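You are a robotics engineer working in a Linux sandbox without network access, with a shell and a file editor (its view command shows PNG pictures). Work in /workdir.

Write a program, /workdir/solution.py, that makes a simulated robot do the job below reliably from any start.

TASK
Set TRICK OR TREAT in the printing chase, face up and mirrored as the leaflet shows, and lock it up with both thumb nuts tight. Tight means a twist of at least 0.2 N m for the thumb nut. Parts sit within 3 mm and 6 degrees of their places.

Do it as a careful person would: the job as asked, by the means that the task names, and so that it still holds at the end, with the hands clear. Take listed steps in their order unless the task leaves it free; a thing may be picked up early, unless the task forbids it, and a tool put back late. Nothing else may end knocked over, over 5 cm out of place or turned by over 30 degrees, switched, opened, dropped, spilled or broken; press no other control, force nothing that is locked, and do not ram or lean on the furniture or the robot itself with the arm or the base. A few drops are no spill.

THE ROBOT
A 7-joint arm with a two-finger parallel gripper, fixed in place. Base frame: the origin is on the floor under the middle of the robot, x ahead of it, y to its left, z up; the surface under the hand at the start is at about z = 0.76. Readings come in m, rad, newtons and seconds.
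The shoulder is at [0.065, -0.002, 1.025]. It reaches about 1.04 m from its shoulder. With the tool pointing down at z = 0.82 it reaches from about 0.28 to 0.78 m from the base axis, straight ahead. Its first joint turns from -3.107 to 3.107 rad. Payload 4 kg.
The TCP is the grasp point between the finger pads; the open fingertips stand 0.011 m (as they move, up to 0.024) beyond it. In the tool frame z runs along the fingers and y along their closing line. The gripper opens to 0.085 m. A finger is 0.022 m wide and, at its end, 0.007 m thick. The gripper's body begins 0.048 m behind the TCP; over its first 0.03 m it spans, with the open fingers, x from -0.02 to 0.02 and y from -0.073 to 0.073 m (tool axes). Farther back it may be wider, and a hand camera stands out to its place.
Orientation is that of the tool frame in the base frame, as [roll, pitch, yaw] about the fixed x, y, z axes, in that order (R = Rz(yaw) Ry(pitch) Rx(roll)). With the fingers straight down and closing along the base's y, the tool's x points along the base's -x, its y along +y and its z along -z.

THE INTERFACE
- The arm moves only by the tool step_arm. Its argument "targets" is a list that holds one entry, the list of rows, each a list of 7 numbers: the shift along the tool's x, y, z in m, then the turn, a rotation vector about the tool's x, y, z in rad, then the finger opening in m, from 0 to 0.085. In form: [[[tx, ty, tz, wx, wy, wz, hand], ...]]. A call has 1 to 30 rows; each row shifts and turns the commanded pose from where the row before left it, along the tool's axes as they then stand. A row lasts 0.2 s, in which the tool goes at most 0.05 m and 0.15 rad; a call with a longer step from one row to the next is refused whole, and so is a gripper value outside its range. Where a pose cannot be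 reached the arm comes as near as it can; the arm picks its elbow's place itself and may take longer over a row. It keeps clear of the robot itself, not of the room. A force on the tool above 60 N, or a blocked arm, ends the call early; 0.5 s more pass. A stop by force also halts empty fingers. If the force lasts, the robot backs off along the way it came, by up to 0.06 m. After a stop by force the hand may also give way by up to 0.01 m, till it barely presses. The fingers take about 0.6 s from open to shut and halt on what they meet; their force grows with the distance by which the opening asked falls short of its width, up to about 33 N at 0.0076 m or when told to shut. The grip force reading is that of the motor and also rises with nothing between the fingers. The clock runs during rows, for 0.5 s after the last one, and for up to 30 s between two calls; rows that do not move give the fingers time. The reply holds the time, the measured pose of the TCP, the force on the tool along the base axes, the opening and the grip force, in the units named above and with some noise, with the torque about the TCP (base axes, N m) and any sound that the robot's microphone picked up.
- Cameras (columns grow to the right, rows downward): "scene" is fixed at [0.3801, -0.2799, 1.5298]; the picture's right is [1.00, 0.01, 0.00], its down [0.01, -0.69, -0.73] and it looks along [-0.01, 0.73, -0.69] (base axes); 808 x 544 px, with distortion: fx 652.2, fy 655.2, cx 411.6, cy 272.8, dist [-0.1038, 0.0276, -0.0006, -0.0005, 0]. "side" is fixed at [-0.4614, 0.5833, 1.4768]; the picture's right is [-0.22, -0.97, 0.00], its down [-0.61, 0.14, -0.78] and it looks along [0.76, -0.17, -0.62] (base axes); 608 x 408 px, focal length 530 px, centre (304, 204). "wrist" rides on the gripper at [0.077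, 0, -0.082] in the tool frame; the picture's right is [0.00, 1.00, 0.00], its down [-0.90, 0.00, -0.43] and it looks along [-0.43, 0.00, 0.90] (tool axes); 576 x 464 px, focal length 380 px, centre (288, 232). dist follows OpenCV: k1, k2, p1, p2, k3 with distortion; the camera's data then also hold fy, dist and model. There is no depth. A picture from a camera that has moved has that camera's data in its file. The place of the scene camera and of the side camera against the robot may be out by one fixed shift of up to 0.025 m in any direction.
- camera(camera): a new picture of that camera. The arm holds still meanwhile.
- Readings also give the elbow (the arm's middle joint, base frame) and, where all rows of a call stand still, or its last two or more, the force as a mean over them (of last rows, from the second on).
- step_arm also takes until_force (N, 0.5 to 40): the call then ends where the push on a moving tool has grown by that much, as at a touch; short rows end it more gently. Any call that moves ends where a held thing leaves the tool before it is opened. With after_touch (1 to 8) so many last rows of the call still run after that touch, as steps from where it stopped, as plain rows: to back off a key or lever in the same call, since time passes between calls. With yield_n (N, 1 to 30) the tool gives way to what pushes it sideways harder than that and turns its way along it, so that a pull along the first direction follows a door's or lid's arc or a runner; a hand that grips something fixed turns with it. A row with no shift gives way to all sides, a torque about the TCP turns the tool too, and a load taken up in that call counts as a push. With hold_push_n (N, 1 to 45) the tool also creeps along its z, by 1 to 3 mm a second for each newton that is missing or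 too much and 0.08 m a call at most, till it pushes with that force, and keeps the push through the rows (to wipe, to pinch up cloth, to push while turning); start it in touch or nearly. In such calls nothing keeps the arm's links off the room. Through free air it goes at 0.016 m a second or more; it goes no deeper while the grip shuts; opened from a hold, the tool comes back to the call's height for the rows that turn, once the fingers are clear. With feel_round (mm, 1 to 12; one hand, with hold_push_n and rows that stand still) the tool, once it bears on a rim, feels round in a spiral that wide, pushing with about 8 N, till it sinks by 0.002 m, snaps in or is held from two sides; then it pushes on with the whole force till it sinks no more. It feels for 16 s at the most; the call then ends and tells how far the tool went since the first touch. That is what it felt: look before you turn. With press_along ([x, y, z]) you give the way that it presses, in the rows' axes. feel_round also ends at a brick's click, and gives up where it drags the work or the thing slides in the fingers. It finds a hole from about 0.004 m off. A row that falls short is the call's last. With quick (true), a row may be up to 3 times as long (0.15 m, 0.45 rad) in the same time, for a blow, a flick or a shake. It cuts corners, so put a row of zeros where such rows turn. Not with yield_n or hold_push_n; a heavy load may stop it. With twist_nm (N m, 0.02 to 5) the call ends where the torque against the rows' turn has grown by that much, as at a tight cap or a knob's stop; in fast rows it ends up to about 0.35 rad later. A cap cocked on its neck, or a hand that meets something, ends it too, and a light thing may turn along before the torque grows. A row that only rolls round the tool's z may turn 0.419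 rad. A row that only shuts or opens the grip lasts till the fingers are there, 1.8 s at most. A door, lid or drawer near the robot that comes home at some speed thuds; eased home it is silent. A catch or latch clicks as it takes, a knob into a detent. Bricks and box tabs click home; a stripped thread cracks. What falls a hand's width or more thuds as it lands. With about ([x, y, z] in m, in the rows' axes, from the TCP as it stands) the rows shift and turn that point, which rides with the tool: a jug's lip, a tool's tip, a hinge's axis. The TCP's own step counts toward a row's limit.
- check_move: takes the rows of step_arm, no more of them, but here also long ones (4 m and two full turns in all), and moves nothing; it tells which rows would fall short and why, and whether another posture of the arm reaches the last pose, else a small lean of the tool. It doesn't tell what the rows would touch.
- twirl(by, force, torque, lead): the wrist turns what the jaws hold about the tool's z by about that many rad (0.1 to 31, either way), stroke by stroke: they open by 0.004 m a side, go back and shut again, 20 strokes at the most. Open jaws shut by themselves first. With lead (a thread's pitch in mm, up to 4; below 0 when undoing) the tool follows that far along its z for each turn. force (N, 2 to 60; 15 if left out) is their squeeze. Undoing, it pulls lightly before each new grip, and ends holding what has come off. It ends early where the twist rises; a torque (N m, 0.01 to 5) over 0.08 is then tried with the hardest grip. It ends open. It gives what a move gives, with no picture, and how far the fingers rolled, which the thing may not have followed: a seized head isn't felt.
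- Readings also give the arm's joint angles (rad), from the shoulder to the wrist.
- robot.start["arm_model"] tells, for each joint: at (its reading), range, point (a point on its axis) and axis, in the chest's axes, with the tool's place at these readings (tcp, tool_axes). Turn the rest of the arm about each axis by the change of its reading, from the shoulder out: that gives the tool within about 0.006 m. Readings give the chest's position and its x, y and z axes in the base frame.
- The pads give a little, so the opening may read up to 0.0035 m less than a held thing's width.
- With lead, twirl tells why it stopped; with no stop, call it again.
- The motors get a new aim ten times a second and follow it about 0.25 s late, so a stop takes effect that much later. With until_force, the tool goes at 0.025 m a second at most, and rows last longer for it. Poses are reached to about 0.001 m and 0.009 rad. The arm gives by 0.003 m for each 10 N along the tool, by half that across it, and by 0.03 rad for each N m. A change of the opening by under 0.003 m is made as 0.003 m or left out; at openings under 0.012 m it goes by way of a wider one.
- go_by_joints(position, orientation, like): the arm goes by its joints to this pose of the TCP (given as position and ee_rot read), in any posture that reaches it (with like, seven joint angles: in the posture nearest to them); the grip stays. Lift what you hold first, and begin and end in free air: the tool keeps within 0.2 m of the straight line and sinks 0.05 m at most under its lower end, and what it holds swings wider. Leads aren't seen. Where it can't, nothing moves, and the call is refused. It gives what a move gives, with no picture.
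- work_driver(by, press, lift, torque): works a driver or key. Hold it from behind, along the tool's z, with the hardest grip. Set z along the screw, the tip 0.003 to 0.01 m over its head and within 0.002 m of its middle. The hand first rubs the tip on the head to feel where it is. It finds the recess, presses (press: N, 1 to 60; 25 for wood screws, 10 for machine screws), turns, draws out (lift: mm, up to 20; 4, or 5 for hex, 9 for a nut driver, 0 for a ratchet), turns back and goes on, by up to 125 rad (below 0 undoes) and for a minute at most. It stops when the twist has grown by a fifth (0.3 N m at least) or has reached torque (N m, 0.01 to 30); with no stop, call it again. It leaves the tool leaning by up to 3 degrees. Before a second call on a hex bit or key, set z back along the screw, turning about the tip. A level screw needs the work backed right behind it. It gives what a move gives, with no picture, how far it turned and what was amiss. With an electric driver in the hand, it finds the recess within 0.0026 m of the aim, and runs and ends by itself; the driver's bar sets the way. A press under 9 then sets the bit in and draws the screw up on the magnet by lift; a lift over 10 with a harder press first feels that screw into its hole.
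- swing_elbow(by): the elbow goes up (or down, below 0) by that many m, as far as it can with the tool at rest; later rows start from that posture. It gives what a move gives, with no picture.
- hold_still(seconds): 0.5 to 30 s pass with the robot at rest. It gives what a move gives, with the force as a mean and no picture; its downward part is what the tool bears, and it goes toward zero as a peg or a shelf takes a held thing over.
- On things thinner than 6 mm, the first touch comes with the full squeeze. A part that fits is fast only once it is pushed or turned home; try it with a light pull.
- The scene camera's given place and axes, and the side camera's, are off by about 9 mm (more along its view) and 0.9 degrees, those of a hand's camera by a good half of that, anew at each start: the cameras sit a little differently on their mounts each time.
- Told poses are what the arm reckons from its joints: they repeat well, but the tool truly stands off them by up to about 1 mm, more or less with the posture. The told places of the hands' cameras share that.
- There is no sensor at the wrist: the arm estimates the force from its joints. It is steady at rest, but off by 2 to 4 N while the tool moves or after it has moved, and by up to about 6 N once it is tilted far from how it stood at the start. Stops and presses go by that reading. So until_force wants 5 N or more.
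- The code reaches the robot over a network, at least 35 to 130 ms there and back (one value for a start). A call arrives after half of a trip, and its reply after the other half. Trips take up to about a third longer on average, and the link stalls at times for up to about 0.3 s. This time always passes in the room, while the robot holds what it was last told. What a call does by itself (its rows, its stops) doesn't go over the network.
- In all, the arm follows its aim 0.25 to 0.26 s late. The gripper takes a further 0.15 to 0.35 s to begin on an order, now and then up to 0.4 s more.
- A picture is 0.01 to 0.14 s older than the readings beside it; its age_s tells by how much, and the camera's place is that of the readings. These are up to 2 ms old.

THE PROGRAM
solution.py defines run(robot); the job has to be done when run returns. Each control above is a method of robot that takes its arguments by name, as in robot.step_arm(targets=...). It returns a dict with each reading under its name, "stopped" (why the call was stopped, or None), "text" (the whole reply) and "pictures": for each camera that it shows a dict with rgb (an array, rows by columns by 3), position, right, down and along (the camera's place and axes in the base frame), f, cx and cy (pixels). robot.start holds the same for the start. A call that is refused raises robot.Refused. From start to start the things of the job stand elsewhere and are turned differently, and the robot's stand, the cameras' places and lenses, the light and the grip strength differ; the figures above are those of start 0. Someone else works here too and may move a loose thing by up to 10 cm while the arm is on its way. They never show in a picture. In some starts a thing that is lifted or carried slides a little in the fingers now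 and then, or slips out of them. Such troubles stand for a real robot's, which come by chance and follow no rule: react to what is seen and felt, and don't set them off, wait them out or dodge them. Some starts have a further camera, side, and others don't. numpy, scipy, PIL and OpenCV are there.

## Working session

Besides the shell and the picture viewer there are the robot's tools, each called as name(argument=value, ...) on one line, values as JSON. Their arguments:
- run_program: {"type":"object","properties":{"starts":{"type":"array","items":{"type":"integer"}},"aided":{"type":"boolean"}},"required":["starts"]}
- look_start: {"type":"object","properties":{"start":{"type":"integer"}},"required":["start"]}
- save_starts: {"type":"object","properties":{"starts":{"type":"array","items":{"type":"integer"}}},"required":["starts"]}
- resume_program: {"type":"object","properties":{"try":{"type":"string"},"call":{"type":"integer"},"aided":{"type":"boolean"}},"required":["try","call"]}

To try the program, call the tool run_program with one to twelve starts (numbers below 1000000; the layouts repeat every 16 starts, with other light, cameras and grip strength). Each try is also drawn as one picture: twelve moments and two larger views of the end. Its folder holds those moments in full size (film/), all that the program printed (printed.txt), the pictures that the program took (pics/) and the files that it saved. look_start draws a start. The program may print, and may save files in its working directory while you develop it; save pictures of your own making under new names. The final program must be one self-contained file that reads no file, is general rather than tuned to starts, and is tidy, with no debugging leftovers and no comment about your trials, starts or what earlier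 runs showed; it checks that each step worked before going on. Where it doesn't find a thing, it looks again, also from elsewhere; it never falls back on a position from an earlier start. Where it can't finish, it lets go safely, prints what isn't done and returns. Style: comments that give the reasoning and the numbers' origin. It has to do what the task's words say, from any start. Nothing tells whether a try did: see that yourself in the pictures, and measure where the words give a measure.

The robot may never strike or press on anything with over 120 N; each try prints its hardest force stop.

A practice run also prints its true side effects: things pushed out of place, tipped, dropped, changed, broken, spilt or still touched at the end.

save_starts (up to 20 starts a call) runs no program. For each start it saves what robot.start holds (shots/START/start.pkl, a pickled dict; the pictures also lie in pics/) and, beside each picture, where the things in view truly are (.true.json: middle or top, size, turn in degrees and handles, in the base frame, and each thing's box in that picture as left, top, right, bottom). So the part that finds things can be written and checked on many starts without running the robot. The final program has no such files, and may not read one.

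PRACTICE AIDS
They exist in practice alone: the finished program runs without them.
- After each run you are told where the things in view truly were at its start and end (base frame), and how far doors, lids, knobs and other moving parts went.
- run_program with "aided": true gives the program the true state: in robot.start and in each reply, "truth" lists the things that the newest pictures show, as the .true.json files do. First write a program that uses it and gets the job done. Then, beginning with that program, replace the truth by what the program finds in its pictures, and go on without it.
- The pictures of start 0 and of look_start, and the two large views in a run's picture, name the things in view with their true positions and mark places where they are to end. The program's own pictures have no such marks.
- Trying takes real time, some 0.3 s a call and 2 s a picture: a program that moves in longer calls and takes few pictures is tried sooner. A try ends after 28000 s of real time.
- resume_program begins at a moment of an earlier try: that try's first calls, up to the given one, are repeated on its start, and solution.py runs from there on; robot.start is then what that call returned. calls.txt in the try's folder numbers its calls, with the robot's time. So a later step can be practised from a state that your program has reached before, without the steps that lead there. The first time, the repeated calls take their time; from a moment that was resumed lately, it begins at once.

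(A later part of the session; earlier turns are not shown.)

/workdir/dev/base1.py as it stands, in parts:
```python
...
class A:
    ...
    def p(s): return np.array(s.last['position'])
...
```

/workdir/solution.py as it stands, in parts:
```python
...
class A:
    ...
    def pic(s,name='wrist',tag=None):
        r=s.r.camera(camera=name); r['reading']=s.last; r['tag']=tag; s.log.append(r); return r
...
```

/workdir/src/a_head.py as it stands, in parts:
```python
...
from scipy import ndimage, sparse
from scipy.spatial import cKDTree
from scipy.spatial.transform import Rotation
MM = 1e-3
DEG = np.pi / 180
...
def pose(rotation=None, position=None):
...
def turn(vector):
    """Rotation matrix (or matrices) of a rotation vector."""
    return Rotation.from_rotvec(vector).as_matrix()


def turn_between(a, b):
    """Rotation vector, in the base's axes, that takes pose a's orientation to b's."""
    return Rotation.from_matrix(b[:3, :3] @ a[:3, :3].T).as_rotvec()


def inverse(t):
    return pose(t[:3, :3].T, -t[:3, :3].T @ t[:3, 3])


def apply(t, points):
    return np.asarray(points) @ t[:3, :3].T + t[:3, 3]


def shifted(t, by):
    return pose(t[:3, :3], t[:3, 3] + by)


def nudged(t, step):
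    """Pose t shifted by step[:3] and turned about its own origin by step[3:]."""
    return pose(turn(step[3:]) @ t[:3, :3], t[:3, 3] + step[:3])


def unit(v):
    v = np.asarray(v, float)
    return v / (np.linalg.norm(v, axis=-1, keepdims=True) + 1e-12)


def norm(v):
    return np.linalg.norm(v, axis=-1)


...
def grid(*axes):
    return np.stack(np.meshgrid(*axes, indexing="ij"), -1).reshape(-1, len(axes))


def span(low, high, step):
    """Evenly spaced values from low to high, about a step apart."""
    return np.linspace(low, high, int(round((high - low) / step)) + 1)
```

View /workdir/view/a.png

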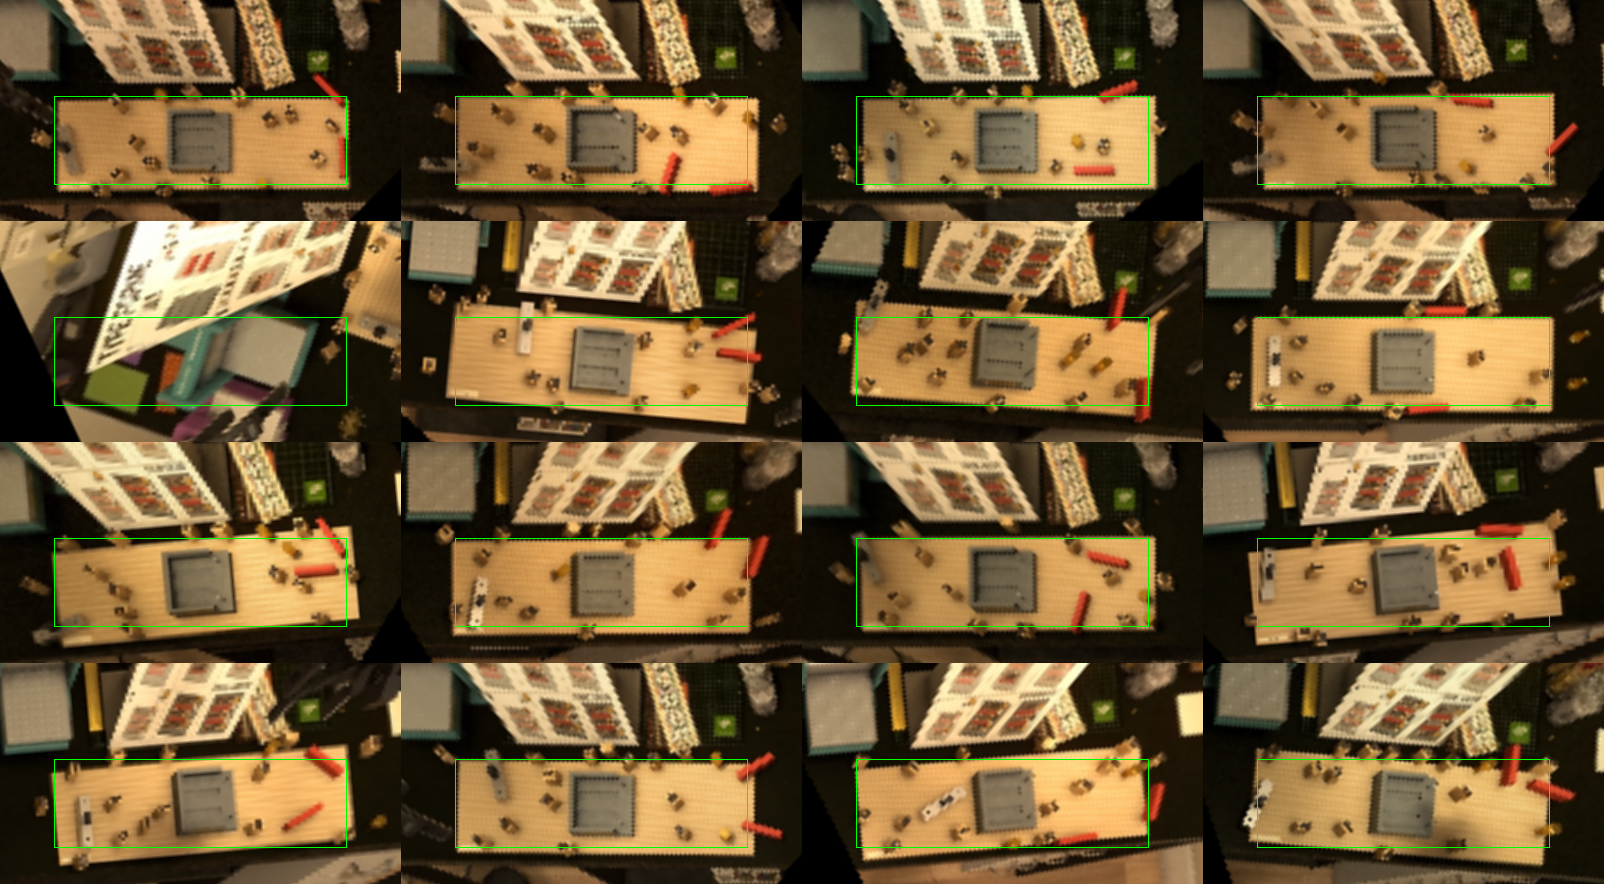

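```bash
cd /workdir && rm -f view/a.png && cat > dev/t_hand.py <<'EOF'
exec(open('src/a_head.py').read())
import pickle
L=pickle.load(open('runs/004_start0/explore2.pkl','rb'))
def hand(g):
    tip=np.interp(g,[0.012,0.0205,.0304,.0403,.0552,.0704,.0853],[24.26,24.09,23.46,22.41,19.9,16.25,10.91]); h=g/2/MM
    B=[]
    for s in (1,-1):
        for x,y0,y1,z0,z1 in ((11,h,h+7,tip-12,tip),(11,h,h+14,tip-38,tip-12),(20,h,h+32,-60,tip-38)):
            B.append([(-x,min(s*y0,s*y1),z0),(x,max(s*y0,s*y1),z1)])
    B+=[[(-20,-73,-100),(20,73,-48)],[(-45,-45,-360),(45,45,-78)],[(45,-20,-125),(108,20,-75)],[(30,-46,-165),(88,46,-135)],[(-68,-22,-125),(-40,22,-72)]]
    return np.array(B)*MM
ims=[]
for r in L[8:]:
    n=list(r['pictures'])[0]; p=r['pictures'][n]; rd=r['reading']
    if n!='scene': continue
    T=pose(Rotation.from_euler('xyz',rd['ee_rot']).as_matrix(),rd['position'])
    def proj(P):
        Q=(apply(T,P)-p['position'])@np.array([p['right'],p['down'],p['along']]).T
        u=Q[:,:2]/Q[:,2:]; r2=(u**2).sum(1,keepdims=True); k=p['dist']
        return u*(1+k[0]*r2+k[1]*r2**2)*[p['f'],p['fy']]+[p['cx'],p['cy']]
    c=proj(np.array([[0,0,-.08]]))[0]; k=2.2; o=c-[90,110]
    im=cv2.warpAffine((255*(p['rgb'][:,:,::-1]/255)**.55).astype(np.uint8),np.array([[k,0,-k*o[0]],[0,k,-k*o[1]]]),(400,480),flags=cv2.INTER_CUBIC)
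    im0=im.copy()
    for lo,hi in hand(rd['grip_width']):
        C=grid(*np.c_[lo,hi]); uv=((proj(C)-o+[0,0])*k).astype(int)
        for i,j in itertools.combinations(range(8),2):
            if i^j in (1,2,4): cv2.line(im,uv[i],uv[j],(0,255,0),1)
    ims.append(np.vstack([im0,im])); print(rd['position'],rd['ee_rot'],rd['grip_width'])
cv2.imwrite('view/a.png',np.hstack(ims))
EOF
python3 dev/t_hand.py
```

```text
[0.3003, 0.119, 1.1503] [3.134, 0.006, -3.14] 0.0849
[0.3005, 0.1202, 1.1494] [-3.134, 0.003, 1.569] 0.0849
[0.3002, 0.1201, 1.1498] [3.138, 0.003, 0.0] 0.0301
[0.3002, 0.1203, 1.1495] [-3.136, 0.002, -1.047] 0.0853
```

View /workdir/view/a.png

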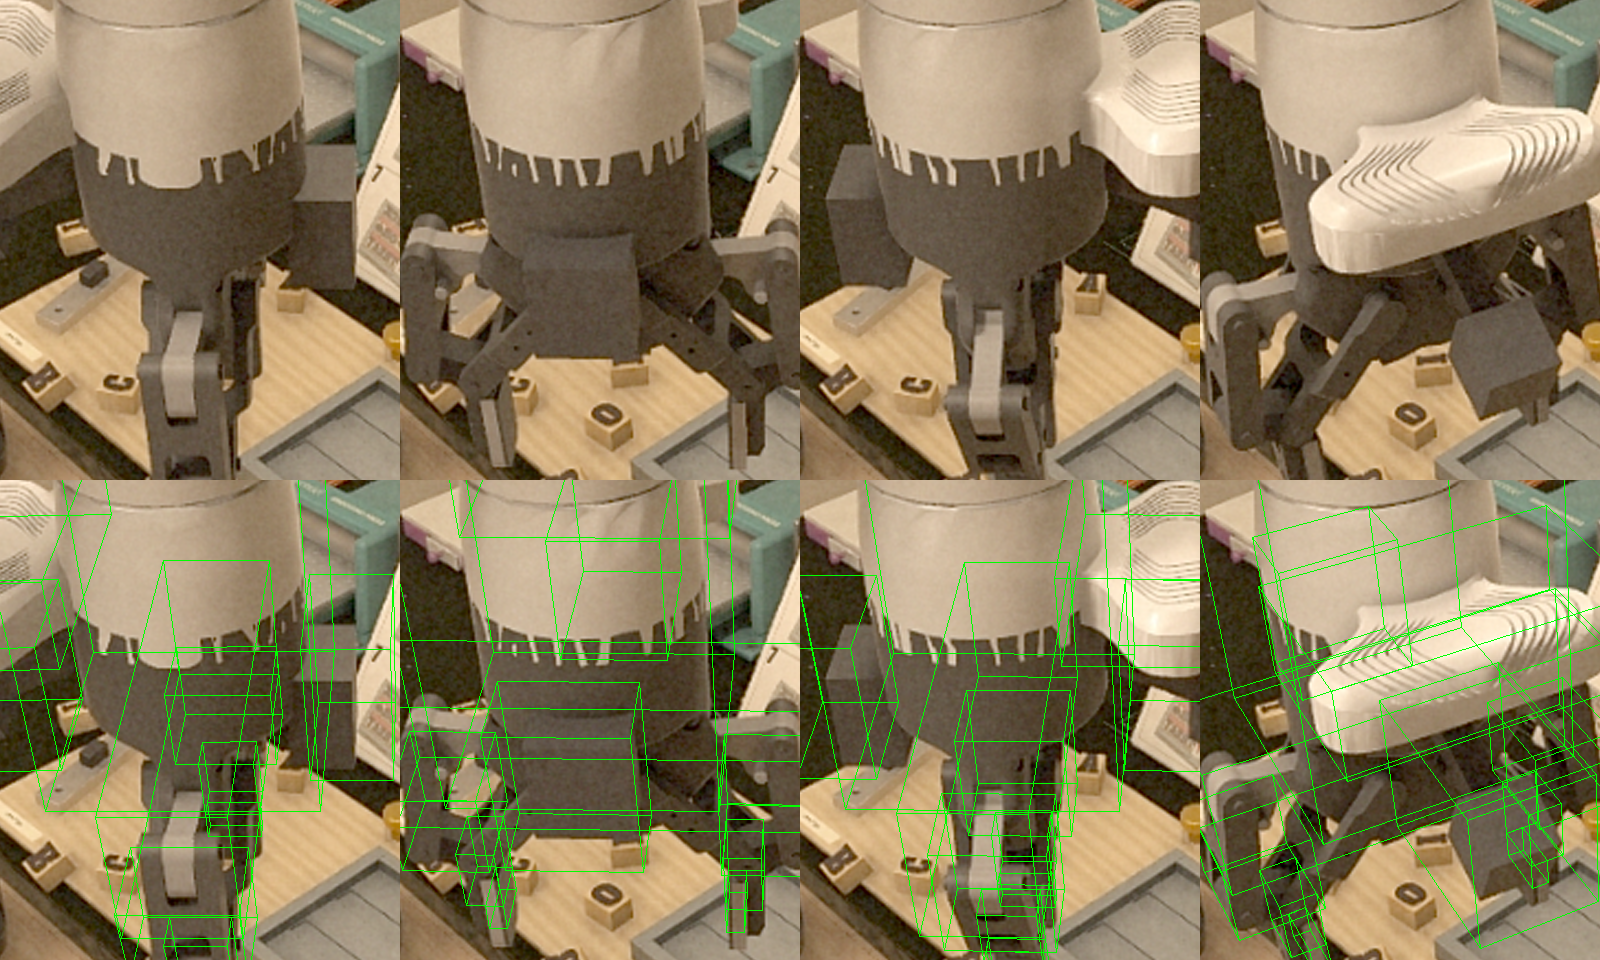

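```bash
cd /workdir && cat > src/b_arm.py <<'EOF'
# ---------------------------------------------------------------------------------- the robot

OPEN = 0.085
# The wrist camera's told place in the tool frame. Its true place is found anew on each run.
TOLD_MOUNT = pose(turn([-0.34757, -0.34830, 1.54304]), [0.0768, 0, -0.0812])


class Failed(Exception):
    """A step didn't work. The caller may try it another way."""


def fingertip(opening):
    """How far the fingertips stand beyond the TCP. They swing on an arc as the jaws shut."""
    return np.interp(opening / MM, [12.4, 20.5, 30.4, 40.3, 55.2, 70.4, 85.3],
                     [24.26, 24.09, 23.46, 22.41, 19.9, 16.25, 10.91]) * MM


def hand_boxes(opening):
    """Boxes (low corner, high corner) in the tool frame that enclose the hand.

    The first two are the fingertips, and the first six the whole fingers.
    """
    half, tip = opening / 2 / MM, fingertip(opening) / MM
    boxes = []
    for wide, thick, back, front in ((11, 7, tip - 12, tip), (11, 14, tip - 38, tip - 12),
                                     (20, 32, -60, tip - 38)):
        boxes += [[(-wide, half, back), (wide, half + thick, front)],
                  [(-wide, -half - thick, back), (wide, -half, front)]]
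    boxes += [[(-20, -73, -100), (20, 73, -48)],      # palm and linkage
              [(-45, -45, -360), (45, 45, -95)],      # wrist
              [(-63, -19, -115), (-20, 19, -73)],     # box on the palm's back
              [(20, -18, -118), (105, 18, -72)],      # camera
              [(30, -46, -162), (88, 46, -128)]]      # white housing above it
    return np.array(boxes) * MM


class Kinematics:
    """The arm's model, solved in closed form for elbow-up postures (third joint at zero)."""

    def __init__(self, start):
        model = start["arm_model"]
        self.at, self.limits = np.array(model["at"]), np.array(model["range"])
        chest = pose(np.array(start["chest axes"]).T, start["chest position"])
        self.points = apply(chest, model["point"])
        self.axes = unit(np.array(model["axis"]) @ chest[:3, :3].T)
        self.tool = chest @ pose(np.array(model["tool_axes"]).T, model["tcp"])
        # With all joints at zero the arm points straight up, which lays out its lengths.
        links = [t[0] for t in self.links(np.zeros((1, 7)))]
        points = np.array([apply(t, p) for t, p in zip(links, self.points)])
        self.upright = links[-1] @ self.tool
        self.shoulder = np.r_[points[0, :2], points[1, 2]]
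        self.upper, self.fore, self.hand = np.diff([*points[1::2, 2], self.upright[2, 3]])
        self.aside = self.shoulder[1] - self.upright[1, 3]

    def links(self, joints):
        total = np.tile(np.eye(4), (len(joints), 1, 1))
        for change, point, axis in zip((joints - self.at).T, self.points, self.axes):
            step = np.tile(np.eye(4), (len(joints), 1, 1))
            step[:, :3, :3] = turn(change[:, None] * axis)
            step[:, :3, 3] = point - step[:, :3, :3] @ point
            total = total @ step
            yield total

    def forward(self, joints):
        return list(self.links(joints))[-1] @ self.tool

    def solve(self, poses):
        """Joint angles for each pose, and how far (rad) they keep from trouble: < 0 is too near."""
        poses = np.reshape(poses, (-1, 4, 4))
        wrist = poses[:, :3, 3] - self.hand * poses[:, :3, 2] - self.shoulder
        out = np.sqrt(np.maximum(norm(wrist[:, :2]) ** 2 - self.aside ** 2, 1e-6))
        q = np.zeros((len(poses), 7))
        q[:, 0] = np.arctan2(wrist[:, 1], wrist[:, 0]) + np.arctan2(self.aside, out)
        q[:, 3] = np.arccos(np.clip((out ** 2 + wrist[:, 2] ** 2 - self.upper ** 2 - self.fore ** 2)
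                                    / (2 * self.upper * self.fore), -1, 1))
        q[:, 1] = np.arctan2(out, wrist[:, 2]) - np.arctan2(
            self.fore * np.sin(q[:, 3]), self.upper + self.fore * np.cos(q[:, 3]))
        forearm = turn(q[:, :1] * Z) @ turn((q[:, 1:2] + q[:, 3:4]) * Y)
        rest = forearm.transpose(0, 2, 1) @ poses[:, :3, :3] @ self.upright[:3, :3].T
        q[:, 4] = -np.arctan2(rest[:, 1, 2], rest[:, 0, 2])
        q[:, 5] = np.arccos(np.clip(rest[:, 2, 2], -1, 1))
        q[:, 6] = -np.arctan2(rest[:, 2, 1], -rest[:, 2, 0])
        room = np.minimum(q - self.limits[:, 0], self.limits[:, 1] - q).min(1) - 0.08
        # A straight elbow or a straight wrist is singular, and so is a wrist over the base.
        return q, np.minimum.reduce([room, q[:, 3] - 0.4, q[:, 5] - 0.3, 5 * (out - 0.15)])


class Arm:
    """Moves the tool to poses, and takes wrist pictures."""

    def __init__(self, robot):
        self.robot = robot
        self.model = Kinematics(robot.start)
        self.mount = TOLD_MOUNT
        # The camera's told place is a little truer than the TCP's reading. This is the difference
        # at the last picture; all poses outside this class are in the camera's terms.
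        self.offset = np.zeros(3)
        self.opening = OPEN
        self.note(robot.start)
        self.aim = self.told

    def note(self, reply):
        self.reply = reply
        self.told = pose(Rotation.from_euler("xyz", reply["ee_rot"]).as_matrix(), reply["position"])
        self.joints = np.array(reply["joint angles"])
        self.force = np.array(reply["ft_force"])
        self.width = reply["grip_width"]

    @property
    def tool(self):
        return shifted(self.told, self.offset)

    @property
    def target(self):
        return shifted(self.aim, self.offset)

    def call(self, control, **arguments):
        try:
            self.note(getattr(self.robot, control)(**arguments))
        except self.robot.Refused as refusal:
            raise Failed(f"{control} was refused: {refusal}") from None
        return self.reply["stopped"]

    def rows(self, rows, **stops):
        return self.call("step_arm", targets=[[[*map(float, row), float(self.opening)]
                                               for row in rows]], **stops)

    def move(self, goal, step=0.02, rest=1, **stops):
        """Go straight to a pose, a step a row. Returns why the arm stopped short, or None."""
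        goal = shifted(goal, -self.offset)
        shift = goal[:3, 3] - self.aim[:3, 3]
        roll = turn_between(self.aim, goal) @ self.aim[:3, :3]
        count = int(max(1, np.ceil(norm(shift) / step), np.ceil(norm(roll) / 0.1)))
        rows = [np.r_[shift @ self.aim[:3, :3] @ turn(roll * k / count), roll] / count
                for k in range(count)] + [np.zeros(6)] * rest
        for first in range(0, len(rows), 30):
            stopped = self.rows(rows[first:first + 30], **stops)
            if stopped:
                self.aim = self.told
                return stopped
        self.aim = goal
        if norm(self.told[:3, 3] - goal[:3, 3]) > 0.008:
            self.aim = self.told
            return "fell short"
        return None

    def swing(self, goal):
        """Go to a pose by the joints, which also puts the elbow back in its place."""
        goal = shifted(goal, -self.offset)
        stopped = self.call("go_by_joints", position=goal[:3, 3].tolist(),
                            orientation=Rotation.from_matrix(goal[:3, :3]).as_euler("xyz").tolist(),
                            like=self.model.solve(goal)[0][0].tolist())
        self.aim = self.told if stopped else goal
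        if stopped:
            raise Failed(f"the arm was stopped on its way: {stopped}")

    def grip(self, opening):
        self.opening = float(np.clip(opening, 0, OPEN))
        self.rows([np.zeros(6)] * 2)

    def picture(self):
        picture = self.robot.camera(camera="wrist")["pictures"]["wrist"]
        view = View(picture, self.mount, self.width)
        self.offset = view.tool[:3, 3] - self.told[:3, 3]
        return view


EOF
cat > dev/collect.py <<'EOF'
import pickle
def rough(pic):
    cell=0.008; ax=span(-1.2,1.2,cell)
    P=np.c_[grid(ax,ax),np.full(len(ax)**2,0.77)]
    Q=(P-pic['position'])@np.array([pic['right'],pic['down'],pic['along']]).T
    u=Q[:,:2]/np.maximum(Q[:,2:],1e-3); r2=(u**2).sum(1,keepdims=True); k=pic.get('dist',np.zeros(5))
    uv=u*(1+k[0]*r2+k[1]*r2**2)*[pic['f'],pic.get('fy',pic['f'])]+[pic['cx'],pic['cy']]
    uv[(r2[:,0]>1)]=-9
    top=cv2.remap(pic['rgb'].astype(np.float32),uv.reshape(len(ax),len(ax),2).astype(np.float32),None,cv2.INTER_LINEAR,borderValue=(-1,-1,-1))
    seen=(top[...,0]>=0).astype(np.float32); r,g,b=np.moveaxis(np.log(np.maximum(top,0)+10),2,0)
    ims=np.dstack([r*seen,seen])
    out=[]; k=grid(*[span(-.48,.48,cell)]*2); n=int(len(k)**.5+.5)
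    R=norm(grid(ax,ax)).reshape(r.shape)
    for a in span(0,175,5)*DEG:
        u,v=(k@turn(a*Z)[:2,:2]).T
        def mean(cu,cv,hu,hv):
            m=((np.abs(u-cu)<hu)&(np.abs(v-cv)<hv)).reshape(n,n); o=cv2.filter2D(ims,-1,(m/m.sum()).astype(np.float32))
            return np.where(o[...,1]>0.2,o[...,0]/np.maximum(o[...,1],.2),np.nan)
        c=mean(0,0,.07,.07); s=1
        for sg in (1,-1):
            fl=mean(sg*.16,0,.08,.09); end=mean(sg*.42,0,.04,.09); side=mean(0,sg*.13,.3,.012); rim=mean(0,sg*.095,.07,.012); far=mean(sg*.3,0,.06,.09)
            s=s*np.clip(fl-c,0,.5)*np.clip(rim-c,0.02,.3)*np.nan_to_num(np.clip(far-end,0.1,1.3),nan=.5)*np.clip(fl-side,0.1,1)
        s=np.nan_to_num(s); s[R>1]=0
        i=np.unravel_index(s.argmax(),s.shape); out.append((s[i],ax[i[0]],ax[i[1]],a))
    out.sort(reverse=True)
    far=[o for o in out if np.hypot(o[1]-out[0][1],o[2]-out[0][2])>.15]
    s,x,y,a=out[0]
    if turn(a*Z)[:2,1]@[x,y]<0: a+=np.pi
    return pose(turn(a*Z),[x,y,0.766]),s/(far[0][0]+1e-9) if far else 99
def camera_at(eye,target,heading):
    along=unit(target-eye); right=unit(np.cross(along,heading))
    return pose(np.c_[right,np.cross(along,right),along],eye)
def run(robot):
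    arm=Arm(robot); B,q=rough(robot.start['pictures']['scene']); print(B[:3,3],q); log=[]
    def look(eye,tgt,yaw,tag):
        T=camera_at(apply(B,eye),apply(B,tgt),B[:3,:3]@turn(yaw*DEG*Z)@Y)@inverse(TOLD_MOUNT)
        j,room=arm.model.solve(T); t=arm.reply['time']
        arm.swing(T)
        print(tag,'room',room.round(2),'dt',round(arm.reply['time']-t,2),'err',((arm.told-T)[:3,3]*1e3).round(1),np.degrees(turn_between(T,arm.told)).round(2),'dq',(arm.joints-j[0]).round(2))
        r=robot.camera(camera='wrist')['pictures']['wrist']; log.append((tag,r,{k:v for k,v in arm.reply.items() if k!='pictures'}))
    look([0,0,.30],[0,0.02,0],0,'chase')
    look([-.2,0,.25],[-.2,0,0],90,'cal'); arm.grip(0.04)
    log.append(('cal',robot.camera(camera='wrist')['pictures']['wrist'],{k:v for k,v in arm.reply.items() if k!='pictures'}))
    arm.grip(OPEN)
    for i,x in enumerate(span(-.42,.42,.07)):
        y=0.05 if i%2 else -0.06
        look([x,y,.27],[x,0.02+y*0.3,0],0,'survey')
    pickle.dump((B,log),open('survey.pkl','wb'))
EOF
cat src/a_head.py src/b_arm.py dev/collect.py > solution.py && python3 - <<'EOF'
exec(open('solution.py').read())
import glob
d=pickle.load(open('shots/0/start.pkl','rb')); K=Kinematics(d)
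print(K.shoulder,K.upper,K.fore,K.hand,K.aside,K.upright.round(3))
q=np.array([[.5,.6,0,1.2,.4,1.1,-2.]]); print(K.solve(K.forward(q)))
for s in (4,5,25,1001,0,36):
    d=pickle.load(open(f'shots/{s}/start.pkl','rb')); B,q=rough(d['pictures']['scene']); print(s,B[:3,3],q)
EOF
```

```text
[5.9900e-02 1.2400e-04 1.0249e+00] 0.42076141985063686 0.31435204045395526 0.3094999686573048 -0.0014167121228686602 [[-1.00e+00  0.00e+00  0.00e+00  6.00e-02]
 [-0.00e+00 -1.00e+00  0.00e+00  2.00e-03]
 [ 0.00e+00  0.00e+00  1.00e+00  2.07e+00]
 [ 0.00e+00  0.00e+00  0.00e+00  1.00e+00]]
(array([[ 0.50047793,  0.60023002,  0.        ,  1.20041436,  0.40026663,
         1.09963206, -1.99992033]]), array([0.79963206]))
4 [0.544 0.184 0.766] 11.143571
5 [ 0.576 -0.032  0.766] 5.00089
25 [0.36  0.456 0.766] 3.1120913
1001 [0.344 0.464 0.766] 11.8493395
0 [0.336 0.464 0.766] 11.123924
36 [0.56  0.2   0.766] 14.931202
```

run_program(starts=[4])

```text
start 4: the program ran to its end; ended at 82 s after 33 calls; force stops 0; side effects: none; picture: runs/007_start4/film.png
truly, at the start (base frame, m): spacing bar middle [0.689, -0.063, 0.773], turned -180.0 degrees; spacing bar middle [0.806, 0.048, 0.773], turned 101.0 degrees; wood letter block middle [0.261, 0.388, 0.778], turned 137.0 degrees; wood letter block middle [0.532, 0.321, 0.778], turned -67.0 degrees; wood letter block middle [0.34, 0.557, 0.772], turned 105.0 degrees; wood letter block middle [0.906, 0.008, 0.776], turned 141.0 degrees; wood letter block middle [0.367, 0.274, 0.778], turned 67.0 degrees; pumpkin block middle [0.689, 0.056, 0.778], turned 73.0 degrees; wood letter block middle [0.481, 0.418, 0.778], turned -140.0 degrees; wood letter block middle [0.761, -0.032, 0.778], turned 9.0 degrees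; bat block middle [0.687, 0.224, 0.777], turned -114.0 degrees; wood letter block middle [0.394, 0.487, 0.778], turned -157.0 degrees; wood letter block middle [0.601, 0.313, 0.776], turned -28.0 degrees; wood letter block middle [0.823, -0.102, 0.775], turned 23.0 degrees; wood letter block middle [0.219, 0.413, 0.772], turned -33.0 degrees; wood letter block middle [0.481, 0.271, 0.778], turned 170.0 degrees
truly, at the end (base frame, m): spacing bar middle [0.689, -0.063, 0.773], turned -180.0 degrees; spacing bar middle [0.806, 0.048, 0.773], turned 101.0 degrees; wood letter block middle [0.261, 0.388, 0.778], turned 137.0 degrees; wood letter block middle [0.532, 0.321, 0.778], turned -67.0 degrees; wood letter block middle [0.34, 0.557, 0.772], turned 105.0 degrees; wood letter block middle [0.906, 0.008, 0.776], turned 141.0 degrees; wood letter block middle [0.367, 0.274, 0.778], turned 67.0 degrees; pumpkin block middle [0.689, 0.056, 0.778], turned 73.0 degrees; wood letter block middle [0.481, 0.418, 0.778], turned -140.0 degrees; wood letter block middle [0.761, -0.032, 0.778], turned 9.0 degrees; bat block middle [0.687, 0.224, 0.777], turned -114.0 degrees; wood letter block middle [0.394, 0.487, 0.778], turned -157.0 degrees; wood letter block middle [0.601, 0.313, 0.776], turned -28.0 degrees; wood letter block middle [0.823, -0.102, 0.775], turned 23.0 degrees; wood letter block middle [0.219, 0.413, 0.772], turned -33.0 degrees; wood letter block middle [0.481, 0.271, 0.778], turned 170.0 degrees
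[0.544 0.184 0.766] 11.1487
chase room [0.23] dt 7.2 err [ 0.1 -0.1  0.2] [ 0.08 -0.15  0.26] dq [-0.04  0.   -0.04 -0.    0.02 -0.01 -0.01]
cal room [0.78] dt 3.8 err [ 0.2 -0.5  0.4] [0.25 0.03 0.11] dq [-0.02 -0.   -0.03 -0.    0.01 -0.01 -0.01]
survey room [0.16] dt 12.7 err [-0.4 -0.1  0.1] [-0.24 -0.38  0.11] dq [ 0.03  0.    0.03 -0.   -0.02 -0.    0.01]
survey room [0.23] dt 5.0 err [-0.3  0.3 -0.2] [-0.   -0.07 -0.07] dq [-0.02  0.   -0.02 -0.    0.02  0.   -0.02]
survey room [-0.07] dt 6.1 err [-0.2  0.4  0.3] [-0.06 -0.12 -0.04] dq [-0.07  0.   -0.09 -0.01 -0.07  0.02  0.06]
survey room [0.16] dt 7.6 err [-0.1  0.  -0.5] [ 0.08 -0.31 -0.  ] dq [-0.01  0.   -0.02  0.    0.02 -0.01 -0.02]
survey room [-0.06] dt 7.7 err [ 0.  -0.3  0. ] [-0.12  0.07  0.2 ] dq [ 0.04 -0.    0.04  0.    0.04  0.01 -0.03]
survey room [0.23] dt 6.1 err [ 0.1 -0.3  0. ] [ 0.11 -0.12  0.29] dq [-0.01 -0.   -0.    0.   -0.01 -0.    0.01]
survey room [0.17] dt 5.0 err [ 0.7  0.2 -0.3] [0.11 0.22 0.13] dq [-0.03  0.   -0.03 -0.    0.01 -0.   -0.01]
survey room [0.4] dt 4.0 err [-0.2 -0.2 -0.6] [0.19 0.12 0.04] dq [-0.    0.   -0.    0.   -0.01  0.    0.01]
survey room [0.36] dt 3.6 err [-0.3  0.5  0.3] [-0.12  0.07  0.14] dq [ 0. -0.  0.  0.  0. -0. -0.]
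survey room [0.62] dt 3.1 err [-0.3 -0.4 -0.5] [-0.07 -0.3   0.18] dq [ 0.01 -0.    0.03  0.01 -0.03 -0.    0.02]
survey room [0.58] dt 2.6 err [ 0.3 -0.1 -0.3] [-0.08  0.03 -0.09] dq [-0.03  0.   -0.05 -0.    0.04 -0.02 -0.02]
survey room [0.25] dt 2.8 err [-0.6  0.1 -0.2] [ 0.16 -0.07 -0.03] dq [-0.   -0.   -0.    0.01  0.   -0.01  0.  ]
survey room [0.38] dt 1.9 err [-0.3 -0.2 -1.3] [-0.1  -0.08 -0.04] dq [-0.01  0.   -0.03  0.01  0.03 -0.01 -0.01]
```

```bash
cd /workdir && rm -f view/a.png && ls -la --time-style=full-iso runs/007_start4 && python3 -c "
import pickle,numpy as np,cv2
B,L=pickle.load(open('runs/007_start4/survey.pkl','rb'))
ims=[cv2.resize(r[1]['rgb'][:,:,::-1],None,fx=.65,fy=.65,interpolation=cv2.INTER_AREA) for r in L]
cv2.imwrite('view/a.png',np.vstack([np.hstack(ims[i:i+4]) for i in (0,4,8,12)]))
for r in L[3:8]: print(r[2]['joint angles'])
"
```

```text
total 14064
drwxr-xr-x 4 agent agent     4096 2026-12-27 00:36:11.635630167 +0000 .
drwxr-xr-x 7 agent agent     4096 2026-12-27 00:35:43.783628992 +0000 ..
-rw-r--r-- 1 agent agent      644 1970-01-01 00:00:00.000000000 +0000 calls.txt
drwxr-xr-x 2 agent agent     4096 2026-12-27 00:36:11.631630167 +0000 film
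-rw-r--r-- 1 agent agent  1507228 1970-01-01 00:00:00.000000000 +0000 film.png
drwxr-xr-x 2 agent agent     4096 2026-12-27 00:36:07.844854000 +0000 pics
-rw-r--r-- 1 agent agent     1713 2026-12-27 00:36:07.600913765 +0000 printed.txt
-rw-r--r-- 1 agent agent    13672 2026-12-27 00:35:43.788966434 +0000 solution.py
-rw-r--r-- 1 agent agent 12849565 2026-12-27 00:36:07.875630008 +0000 survey.pkl
[1.592, 0.29, 0.031, 2.257, 1.393, 0.454, -2.03]
[1.127, 0.361, -0.023, 1.902, 0.286, 0.532, -0.586]
[1.023, 0.159, -0.086, 2.461, 2.093, 0.244, -2.351]
[0.766, 0.311, -0.017, 1.984, 0.014, 0.456, -0.007]
[0.487, 0.157, 0.044, 2.464, -2.065, 0.246, 2.349]
```

View /workdir/view/a.png

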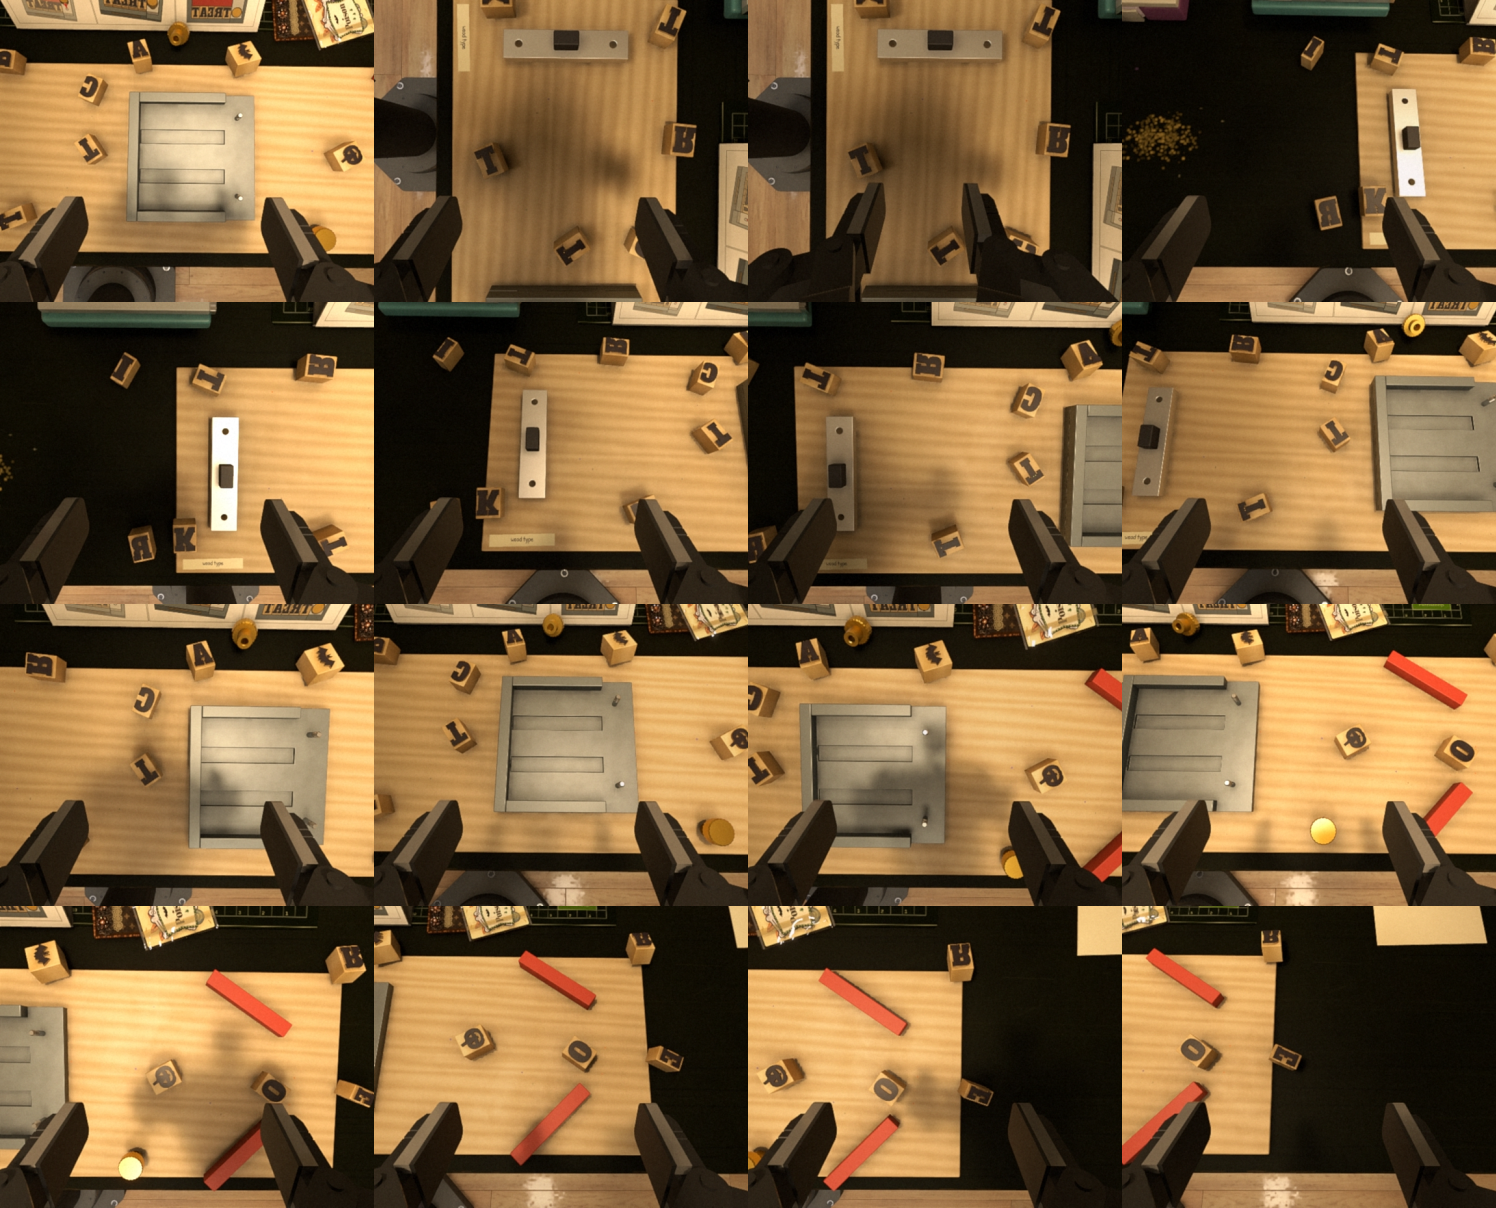

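```bash
cd /workdir && python3 - <<'EOF'
s=open('src/b_arm.py').read()
a=s.index('    def move(self'); b=s.index('    def grip(self')
s=s[:a]+'''    def follow(self, poses, rest=1, **stops):
        """Go through poses, one a row. Returns why the arm stopped short, or None."""
        rows = []
        for goal in poses:
            goal = shifted(goal, -self.offset)
            rows.append(np.r_[(goal - self.aim)[:3, 3] @ self.aim[:3, :3],
                              turn_between(self.aim, goal) @ self.aim[:3, :3]])
            self.aim = goal
        rows += [np.zeros(6)] * rest
        stopped = None
        while rows and not stopped:
            stopped, rows = self.rows(rows[:30], **stops), rows[30:]
        if not stopped and norm((self.told - self.aim)[:3, 3]) > 0.008:
            stopped = "fell short"
        if stopped:
            self.aim = self.told
        return stopped

    def move(self, goal, step=0.02, **options):
        return self.follow(line(self.target, goal, step), **options)

    def swing(self, goal):
        """Go to a nearby pose by the joints, which puts the elbow back in its place."""
        goal = shifted(goal, -self.offset)
        stopped = self.call("go_by_joints", position=goal[:3, 3].tolist(),
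                            orientation=Rotation.from_matrix(goal[:3, :3]).as_euler("xyz").tolist(),
                            like=self.model.solve(goal)[0][0].tolist())
        self.aim = self.told if stopped else goal
        if stopped:
            raise Failed(f"the arm was stopped on its way: {stopped}")

    def run(self, path):
        """Follow a long path in pieces. Left alone, the elbow drifts and joints hit their ends."""
        for piece in np.array_split(path, 1 + len(path) // 16):
            stopped = self.follow(piece)
            if stopped and norm(self.force) > 20:
                raise Failed(f"the arm was stopped on its way: {stopped}")
            if stopped or np.abs(self.joints - self.model.solve(piece[-1])[0]).max() > 0.25:
                self.swing(piece[-1])

'''+s[b:]
open('src/b_arm.py','w').write(s)
s=open('src/a_head.py').read()
s=s.replace("from scipy.spatial import cKDTree","from scipy.spatial import ConvexHull, cKDTree")
s=s.rstrip('\n')+'''


def line(a, b, step):
    """Poses on the straight way from a (left out) to b, at most a step and 0.1 rad apart."""
    whole = np.r_[(b - a)[:3, 3], turn_between(a, b)]
    count = int(max(1, np.ceil(norm(whole[:3]) / step), np.ceil(norm(whole[3:]) / 0.1)))
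    return np.array([nudged(a, whole * (k + 1) / count) for k in range(count)])


'''
open('src/a_head.py','w').write(s)
EOF
cat > src/c_shapes.py <<'EOF'
# ---------------------------------------------------------------------------------- shapes

WOOD, INK, RED, BRASS, STEEL = range(5)


def rectangle(x0, x1, y0, y1):
    return [(x0, y0), (x1, y0), (x1, y1), (x0, y1)]


def circle(x, y, radius, corners=24):
    t = np.arange(corners) * 2 * np.pi / corners
    return np.c_[x + radius * np.cos(t), y + radius * np.sin(t)]


def mirrored(half, flip=(-1, 1)):
    return list(half) + [tuple(np.multiply(p, flip)) for p in half[::-1]]


def inside(outline, points):
    outline = np.array(outline, np.float32)
    return np.array([cv2.pointPolygonTest(outline, (float(x), float(y)), True) for x, y in points])


def middles(length, step):
    """Fractions of a length at the middles of equal pieces, each about a step long."""
    count = max(1, int(round(length / step)))
    return (np.arange(count) + 0.5) / count


class Shape:
    """What a thing looks like and the room it takes, in its own frame. It is built in mm.

    edges:   rows of point, direction, the normals of the two faces that meet there, and style
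    patches: rows of point, normal and colour
    solids:  convex pieces, as their corners
    """
    SHARP, ROUND, INKED = range(3)

    def __init__(self, step):
        self.step, self.edges, self.patches, self.solids = step, [], [], []

    def edge(self, a, b, one, other, style=SHARP, step=None):
        a, b = np.array(a, float), np.array(b, float)
        for t in middles(norm(b - a), step or self.step):
            self.edges.append(np.r_[(a + t * (b - a)) * MM, unit(b - a), one, other, style])

    def loop(self, outline, z, style=SHARP, step=None):
        for a, b in zip(outline, np.roll(outline, -1, 0)):
            if norm(a - b) > 0.5:
                self.edge([*a, z], [*b, z], Z, Z, style, step)

    def patch(self, point, normal, colour):
        self.patches.append(np.r_[np.multiply(point, MM), normal, colour])

    def prism(self, outline, low, high, colour, top=True):
        """An upright prism on a convex outline that runs anticlockwise."""
        outline = np.array(outline, float)
        after = np.roll(outline, -1, 0)
        normals = unit(np.cross(np.c_[after - outline, np.zeros(len(outline))], Z))
        style = self.ROUND if len(outline) > 4 else self.SHARP
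        for a, b, normal, before in zip(outline, after, normals, np.roll(normals, 1, 0)):
            self.edge([*a, low], [*b, low], normal, -Z)
            self.edge([*a, high], [*b, high], normal, Z)
            self.edge([*a, low], [*a, high], normal, before, style)
            for s, t in grid(middles(norm(b - a), 2 * self.step), middles(high - low, 2 * self.step)):
                self.patch([*(a + s * (b - a)), low + t * (high - low)], normal, colour)
        size = np.ptp(outline, axis=0)
        face = outline.min(0) + size * grid(*[middles(s, 1.4 * self.step) for s in size])
        for x, y in face[inside(outline, face) > 1]:
            self.patch([x, y, low], -Z, colour)
            if top:
                self.patch([x, y, high], Z, colour)
        self.solids.append(np.array([[*p, z] for z in (low, high) for p in outline]) * MM)
        return self

    def done(self):
        self.edges, self.patches = np.array(self.edges), np.array(self.patches)
        self.planes = [np.unique(ConvexHull(s).equations.round(7), axis=0) for s in self.solids]
        # Where two pieces join flush there is no edge to see.
        point, one, other = self.edges[:, :3], self.edges[:, 6:9] * 1e-4, self.edges[:, 9:12] * 1e-4
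        flush = (self.holds(point + one - other) | self.holds(point + other - one)) \
            & ~self.holds(point + one + other) & (norm(one - other) > 1e-4)
        self.edges = self.edges[~flush]
        self.corners = np.vstack(self.solids)
        self.middle = (self.corners.min(0) + self.corners.max(0)) / 2
        self.radius = norm(self.corners - self.middle).max()
        return self

    def gap(self, points):
        """About how far points are outside the thing; below zero they are in it."""
        return np.min([(points @ p[:, :3].T + p[:, 3]).max(-1) for p in self.planes], axis=0)

    def holds(self, points):
        return self.gap(points) < 0

    def hides(self, points, eyes):
        """Whether the thing is in the way between points and eyes (arrays that broadcast)."""
        hidden = False
        for planes in self.planes:
            here = points @ planes[:, :3].T + planes[:, 3] + 0.2 * MM
            there = eyes @ planes[:, :3].T + planes[:, 3]
            crossing = here / (here - there + 1e-12)
            enters = np.where(there < here, crossing, 0).max(-1)
            leaves = np.where(there < here, 1, crossing).min(-1)
            hidden = hidden | (np.maximum(enters, 0) < leaves)
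        return hidden

    def shows(self, eyes):
        """Which edges and which patches can be seen from each eye (in the thing's frame)."""
        eyes = eyes[:, None]
        sight = unit(eyes - self.edges[:, :3])
        one, other = (np.sum(sight * self.edges[:, k:k + 3], -1) for k in (6, 9))
        style = self.edges[:, 12]
        edges = np.where(style == self.ROUND, one * other < 0,
                         np.maximum(one, other) > np.where(style == self.INKED, 0.3, 0.05))
        facing = np.sum(unit(eyes - self.patches[:, :3]) * self.patches[:, 3:6], -1)
        facing[facing < 0.3] = 0
        if len(self.solids) > 1:
            edges &= ~self.hides(self.edges[:, :3], eyes)
            facing *= ~self.hides(self.patches[:, :3], eyes)
        return edges, facing


def box_skin(low, high, step):
    """Points all over a box."""
    points = grid(*[span(a, b, min(step, b - a)) for a, b in zip(low, high)])
    return points[(np.isclose(points, low) | np.isclose(points, high)).any(1)]


# The type as it is seen from above, traced from close pictures (mm): the block's width, the
# outline of the inked face, and its holes.
GLYPHS = {
    "K": (24, [(-10.8, 12.5), (10.8, 12.5), (10.8, 7.3), (9.3, 7.3), (9.3, -7.3), (10.8, -7.3),
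               (10.8, -12.5), (0.7, -12.5), (0.7, -7.3), (1.9, -7.3), (1.9, -3.3), (0.9, -2.9),
               (-3.4, -12.5), (-10.8, -12.5), (-10.8, -7.3), (-9, -7.1), (-4.8, 2.6), (-9.2, 7.3),
               (-10.8, 7.3)],
          [(-2.1, 7.2), (1.9, 7.2), (1.9, 3.1)]),
    "C": (19, mirrored([(8.3, 0), (7.4, 5.6), (5.2, 9.8), (2.6, 11.8), (-1.4, 12.5), (-5, 12),
                        (-8.3, 10.3), (-8.3, 2.3), (-2.5, 2.3), (-2.4, 5.6), (-1.2, 6.9),
                        (0.1, 6.2), (0.5, 4)], (1, -1))),
    "I": (14, mirrored([(5.85, 12.5), (5.85, 7.3), (4.3, 7.3), (4.3, -7.3), (5.85, -7.3),
                        (5.85, -12.5)])),
    "R": (22, [(9.85, 12.5), (9.85, 7.3), (8.6, 7.3), (8.6, -7.3), (9.85, -7.3), (9.85, -12.5),
               (-9.85, -12.5), (-9.85, -7.3), (-8.7, -7.2), (-8.5, -3.5), (-7.8, -1.9),
               (-6.3, -0.9), (-7.9, 0.9), (-8.7, 3.5), (-8.6, 7.6), (-7.5, 10.1), (-5.8, 11.7),
               (-3.2, 12.5)],
          [(1.3, 6.9), (1.3, 2.1), (-0.6, 2.3), (-1.4, 3.5), (-1.4, 5.7), (-0.6, 6.8)],
          [(1.3, -2.3), (1.3, -7.2), (-1.4, -7.3), (-1.4, -3.6), (-0.6, -2.5)]),
    "T": (20, mirrored([(8.8, 12.5), (8.8, 4.8), (4.6, 4.8), (4.6, 7), (3.4, 7), (3.4, -7.3),
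                        (4.9, -7.3), (4.9, -12.5)])),
    "O": (23, mirrored(mirrored([(0, 12.5), (3.4, 12.1), (6.4, 10.4), (8.7, 7.2), (10, 3.2),
                                 (10.3, 0)], (1, -1))),
          mirrored(mirrored([(0, 6.9), (1.2, 6.5), (1.8, 5.2)], (1, -1)))),
    "A": (21, mirrored([(4.3, 12.5), (8.2, -7.2), (9.3, -7.3), (9.3, -12.5)]),
          mirrored([(0, 5.3), (1.1, -1.3)]), mirrored([(1.7, -4.7), (2, -7.2)])),
    "E": (16, [(6.8, 12.5), (6.8, 7.3), (5.7, 7.3), (5.7, -7.3), (6.8, -7.3), (6.8, -12.5),
               (-6.8, -12.5), (-6.8, -2.3), (-2.3, -2.3), (-2.3, -7.1), (0, -7.1), (0, -1.7),
               (-1.8, -1.6), (-1.8, 2), (0, 2.2), (0, 7.1), (-2.3, 7.1), (-2.3, 2.8), (-6.8, 2.8),
               (-6.8, 12.5)]),
    "pumpkin": (25, [(-2.2, 6.5), (-2.9, 12), (0, 12.5), (1.4, 6.4)] + mirrored(
        [(4.5, 6.5), (7.5, 5.2), (10, 2), (11.3, -2.7), (10.4, -7), (7.8, -10.6), (4.8, -11.9),
         (2.6, -11.7), (0, -12.4)]),
        [(4.3, 2.9), (2.2, -1.5), (6.4, -1.5)], [(-4.3, 2.9), (-2.2, -1.5), (-6.4, -1.5)],
        mirrored([(1.2, -7.3), (1.3, -6.1), (4, -5.7), (6.5, -4.7), (5.2, -7.3), (2.8, -8.9),
                  (0, -9.4)])),
    "bat": (29, mirrored([(0, 5.2), (1.6, 7.5), (2, 2.3), (3.2, 2.6), (7.4, 7.3), (13.3, -0.4),
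                          (9.9, -0.6), (8.2, -5.2), (5.3, -3.5), (3.3, -7), (1.7, -6), (0, -7.5)])),
}
# A block is 30 mm long. Its body is 21.3 mm high, and the inked face stands 2 mm above that.
BODY, FACE = 21.3, 23.3


def block_shape(width, *outlines):
    shape = Shape(4).prism(rectangle(-width / 2, width / 2, -15, 15), 0, BODY, WOOD, top=False)
    for k, outline in enumerate(outlines):
        outline = np.array(outline, float)
        if (cv2.contourArea(outline.astype(np.float32), True) > 0) != (k == 0):
            outline = outline[::-1]                    # so that the ink is always on the left
        shape.loop(outline, FACE, Shape.INKED, 2.5)
    face = grid(span(0.8 - width / 2, width / 2 - 0.8, 2), span(-14, 14, 2))
    depth = np.min([inside(o, face) * (-1 if k else 1) for k, o in enumerate(outlines)], axis=0)
    for (x, y), d in zip(face, depth):
        if abs(d) > 0.6:
            shape.patch([x, y, FACE if d > 0 else BODY + 1], Z, INK if d > 0 else WOOD)
    return shape.done()


# The chase's frame has its origin on the floor, in the middle of the closed wall, with x along the
# rows towards the studs. These are mm.
STUD_X, STUD_Y, STUD_TOP = 115.3, 46.45, 20
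GROOVE_Y, GROOVE_DEPTH = 23.4, 2.5
BOARD_SIZE = np.array([0.740, 0.232])
BOARD_DOWN, TABLE_DOWN = 10 * MM, 16 * MM             # below the chase's floor


def chase_shape():
    shape = Shape(5).prism(rectangle(-11.5, 136.4, -74, 74), -10, 0, STEEL)
    shape.prism(rectangle(-11.5, 0, -74, 74), 0, 12, STEEL)
    for side in (1, -1):
        shape.prism(rectangle(0, 100, *sorted((side * 62.4, side * 74))), 0, 12, STEEL)
        shape.prism(circle(STUD_X, side * STUD_Y, 3, 12), 0, STUD_TOP, STEEL)
        shape.loop(np.array(rectangle(0.7, 100.9, side * 14.8, side * 32)), 0)
    return shape.done()


def lock_shape():
    shape = Shape(4).prism(rectangle(-14, 14, -61, 61), 0, 12, STEEL)
    for side in (1, -1):
        shape.loop(circle(0, side * STUD_Y, 3.5, 12), 12)
    return shape.prism(rectangle(-7, 7, -12, 12), 12, 26, INK).done()


def finger_shape(opening):
    """The edges of the two fingertips that the wrist camera sees well, in the tool frame."""
    shape, half, tip = Shape(2), opening / 2 / MM, fingertip(opening) / MM
    for side in (1, -1):
        inner, seam, outer = side * (half - 0.06), side * (half + 1.49), side * (half + 6.58)
        for a, b in (((10.88, seam, -36), (10.88, seam, -5)), ((10.88, outer, -36), (10.88, outer, -5)),
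                     ((-10.88, inner, -20), (-10.88, inner, -5)), ((-6, inner, 0), (6, inner, 0)),
                     ((10.88, seam, -37.35), (10.88, outer, -37.35)),
                     ((10.88, seam, -3.17), (10.88, outer, -3.17))):
            shape.edge(a + tip * Z, b + tip * Z, X, X)
    return np.array(shape.edges)


SHAPES = {name: block_shape(*glyph) for name, glyph in GLYPHS.items()}
SHAPES["bar"] = Shape(4).prism(rectangle(-49.5, 49.5, -8, 8), 0, 15, RED).done()
SHAPES["lock"] = lock_shape()
SHAPES["nut"] = Shape(3).prism(circle(0, 0, 7), 0, 15.5, BRASS) \
    .prism(circle(0, 0, 12.8), 15.5, 25.7, BRASS).done()
SHAPES["chase"] = chase_shape()


EOF
cat src/a_head.py src/b_arm.py src/c_shapes.py > /tmp/t.py; cat >> /tmp/t.py <<'EOF'
for k,s in SHAPES.items(): print(k,len(s.edges),len(s.patches),[len(p) for p in s.planes])
EOF
time python3 /tmp/t.py
```

```text
K 133 193 [6]
C 111 161 [6]
I 102 115 [6]
R 127 184 [6]
T 115 164 [6]
O 120 212 [6]
A 116 191 [6]
E 115 131 [6]
pumpkin 133 212 [6]
bat 118 268 [6]
bar 132 164 [6]
lock 240 332 [6, 6]
nut 288 178 [26, 26]
chase 646 1266 [6, 6, 6, 14, 6, 14]
real	0m0.556s
user	0m0.622s
sys	0m0.052s
```

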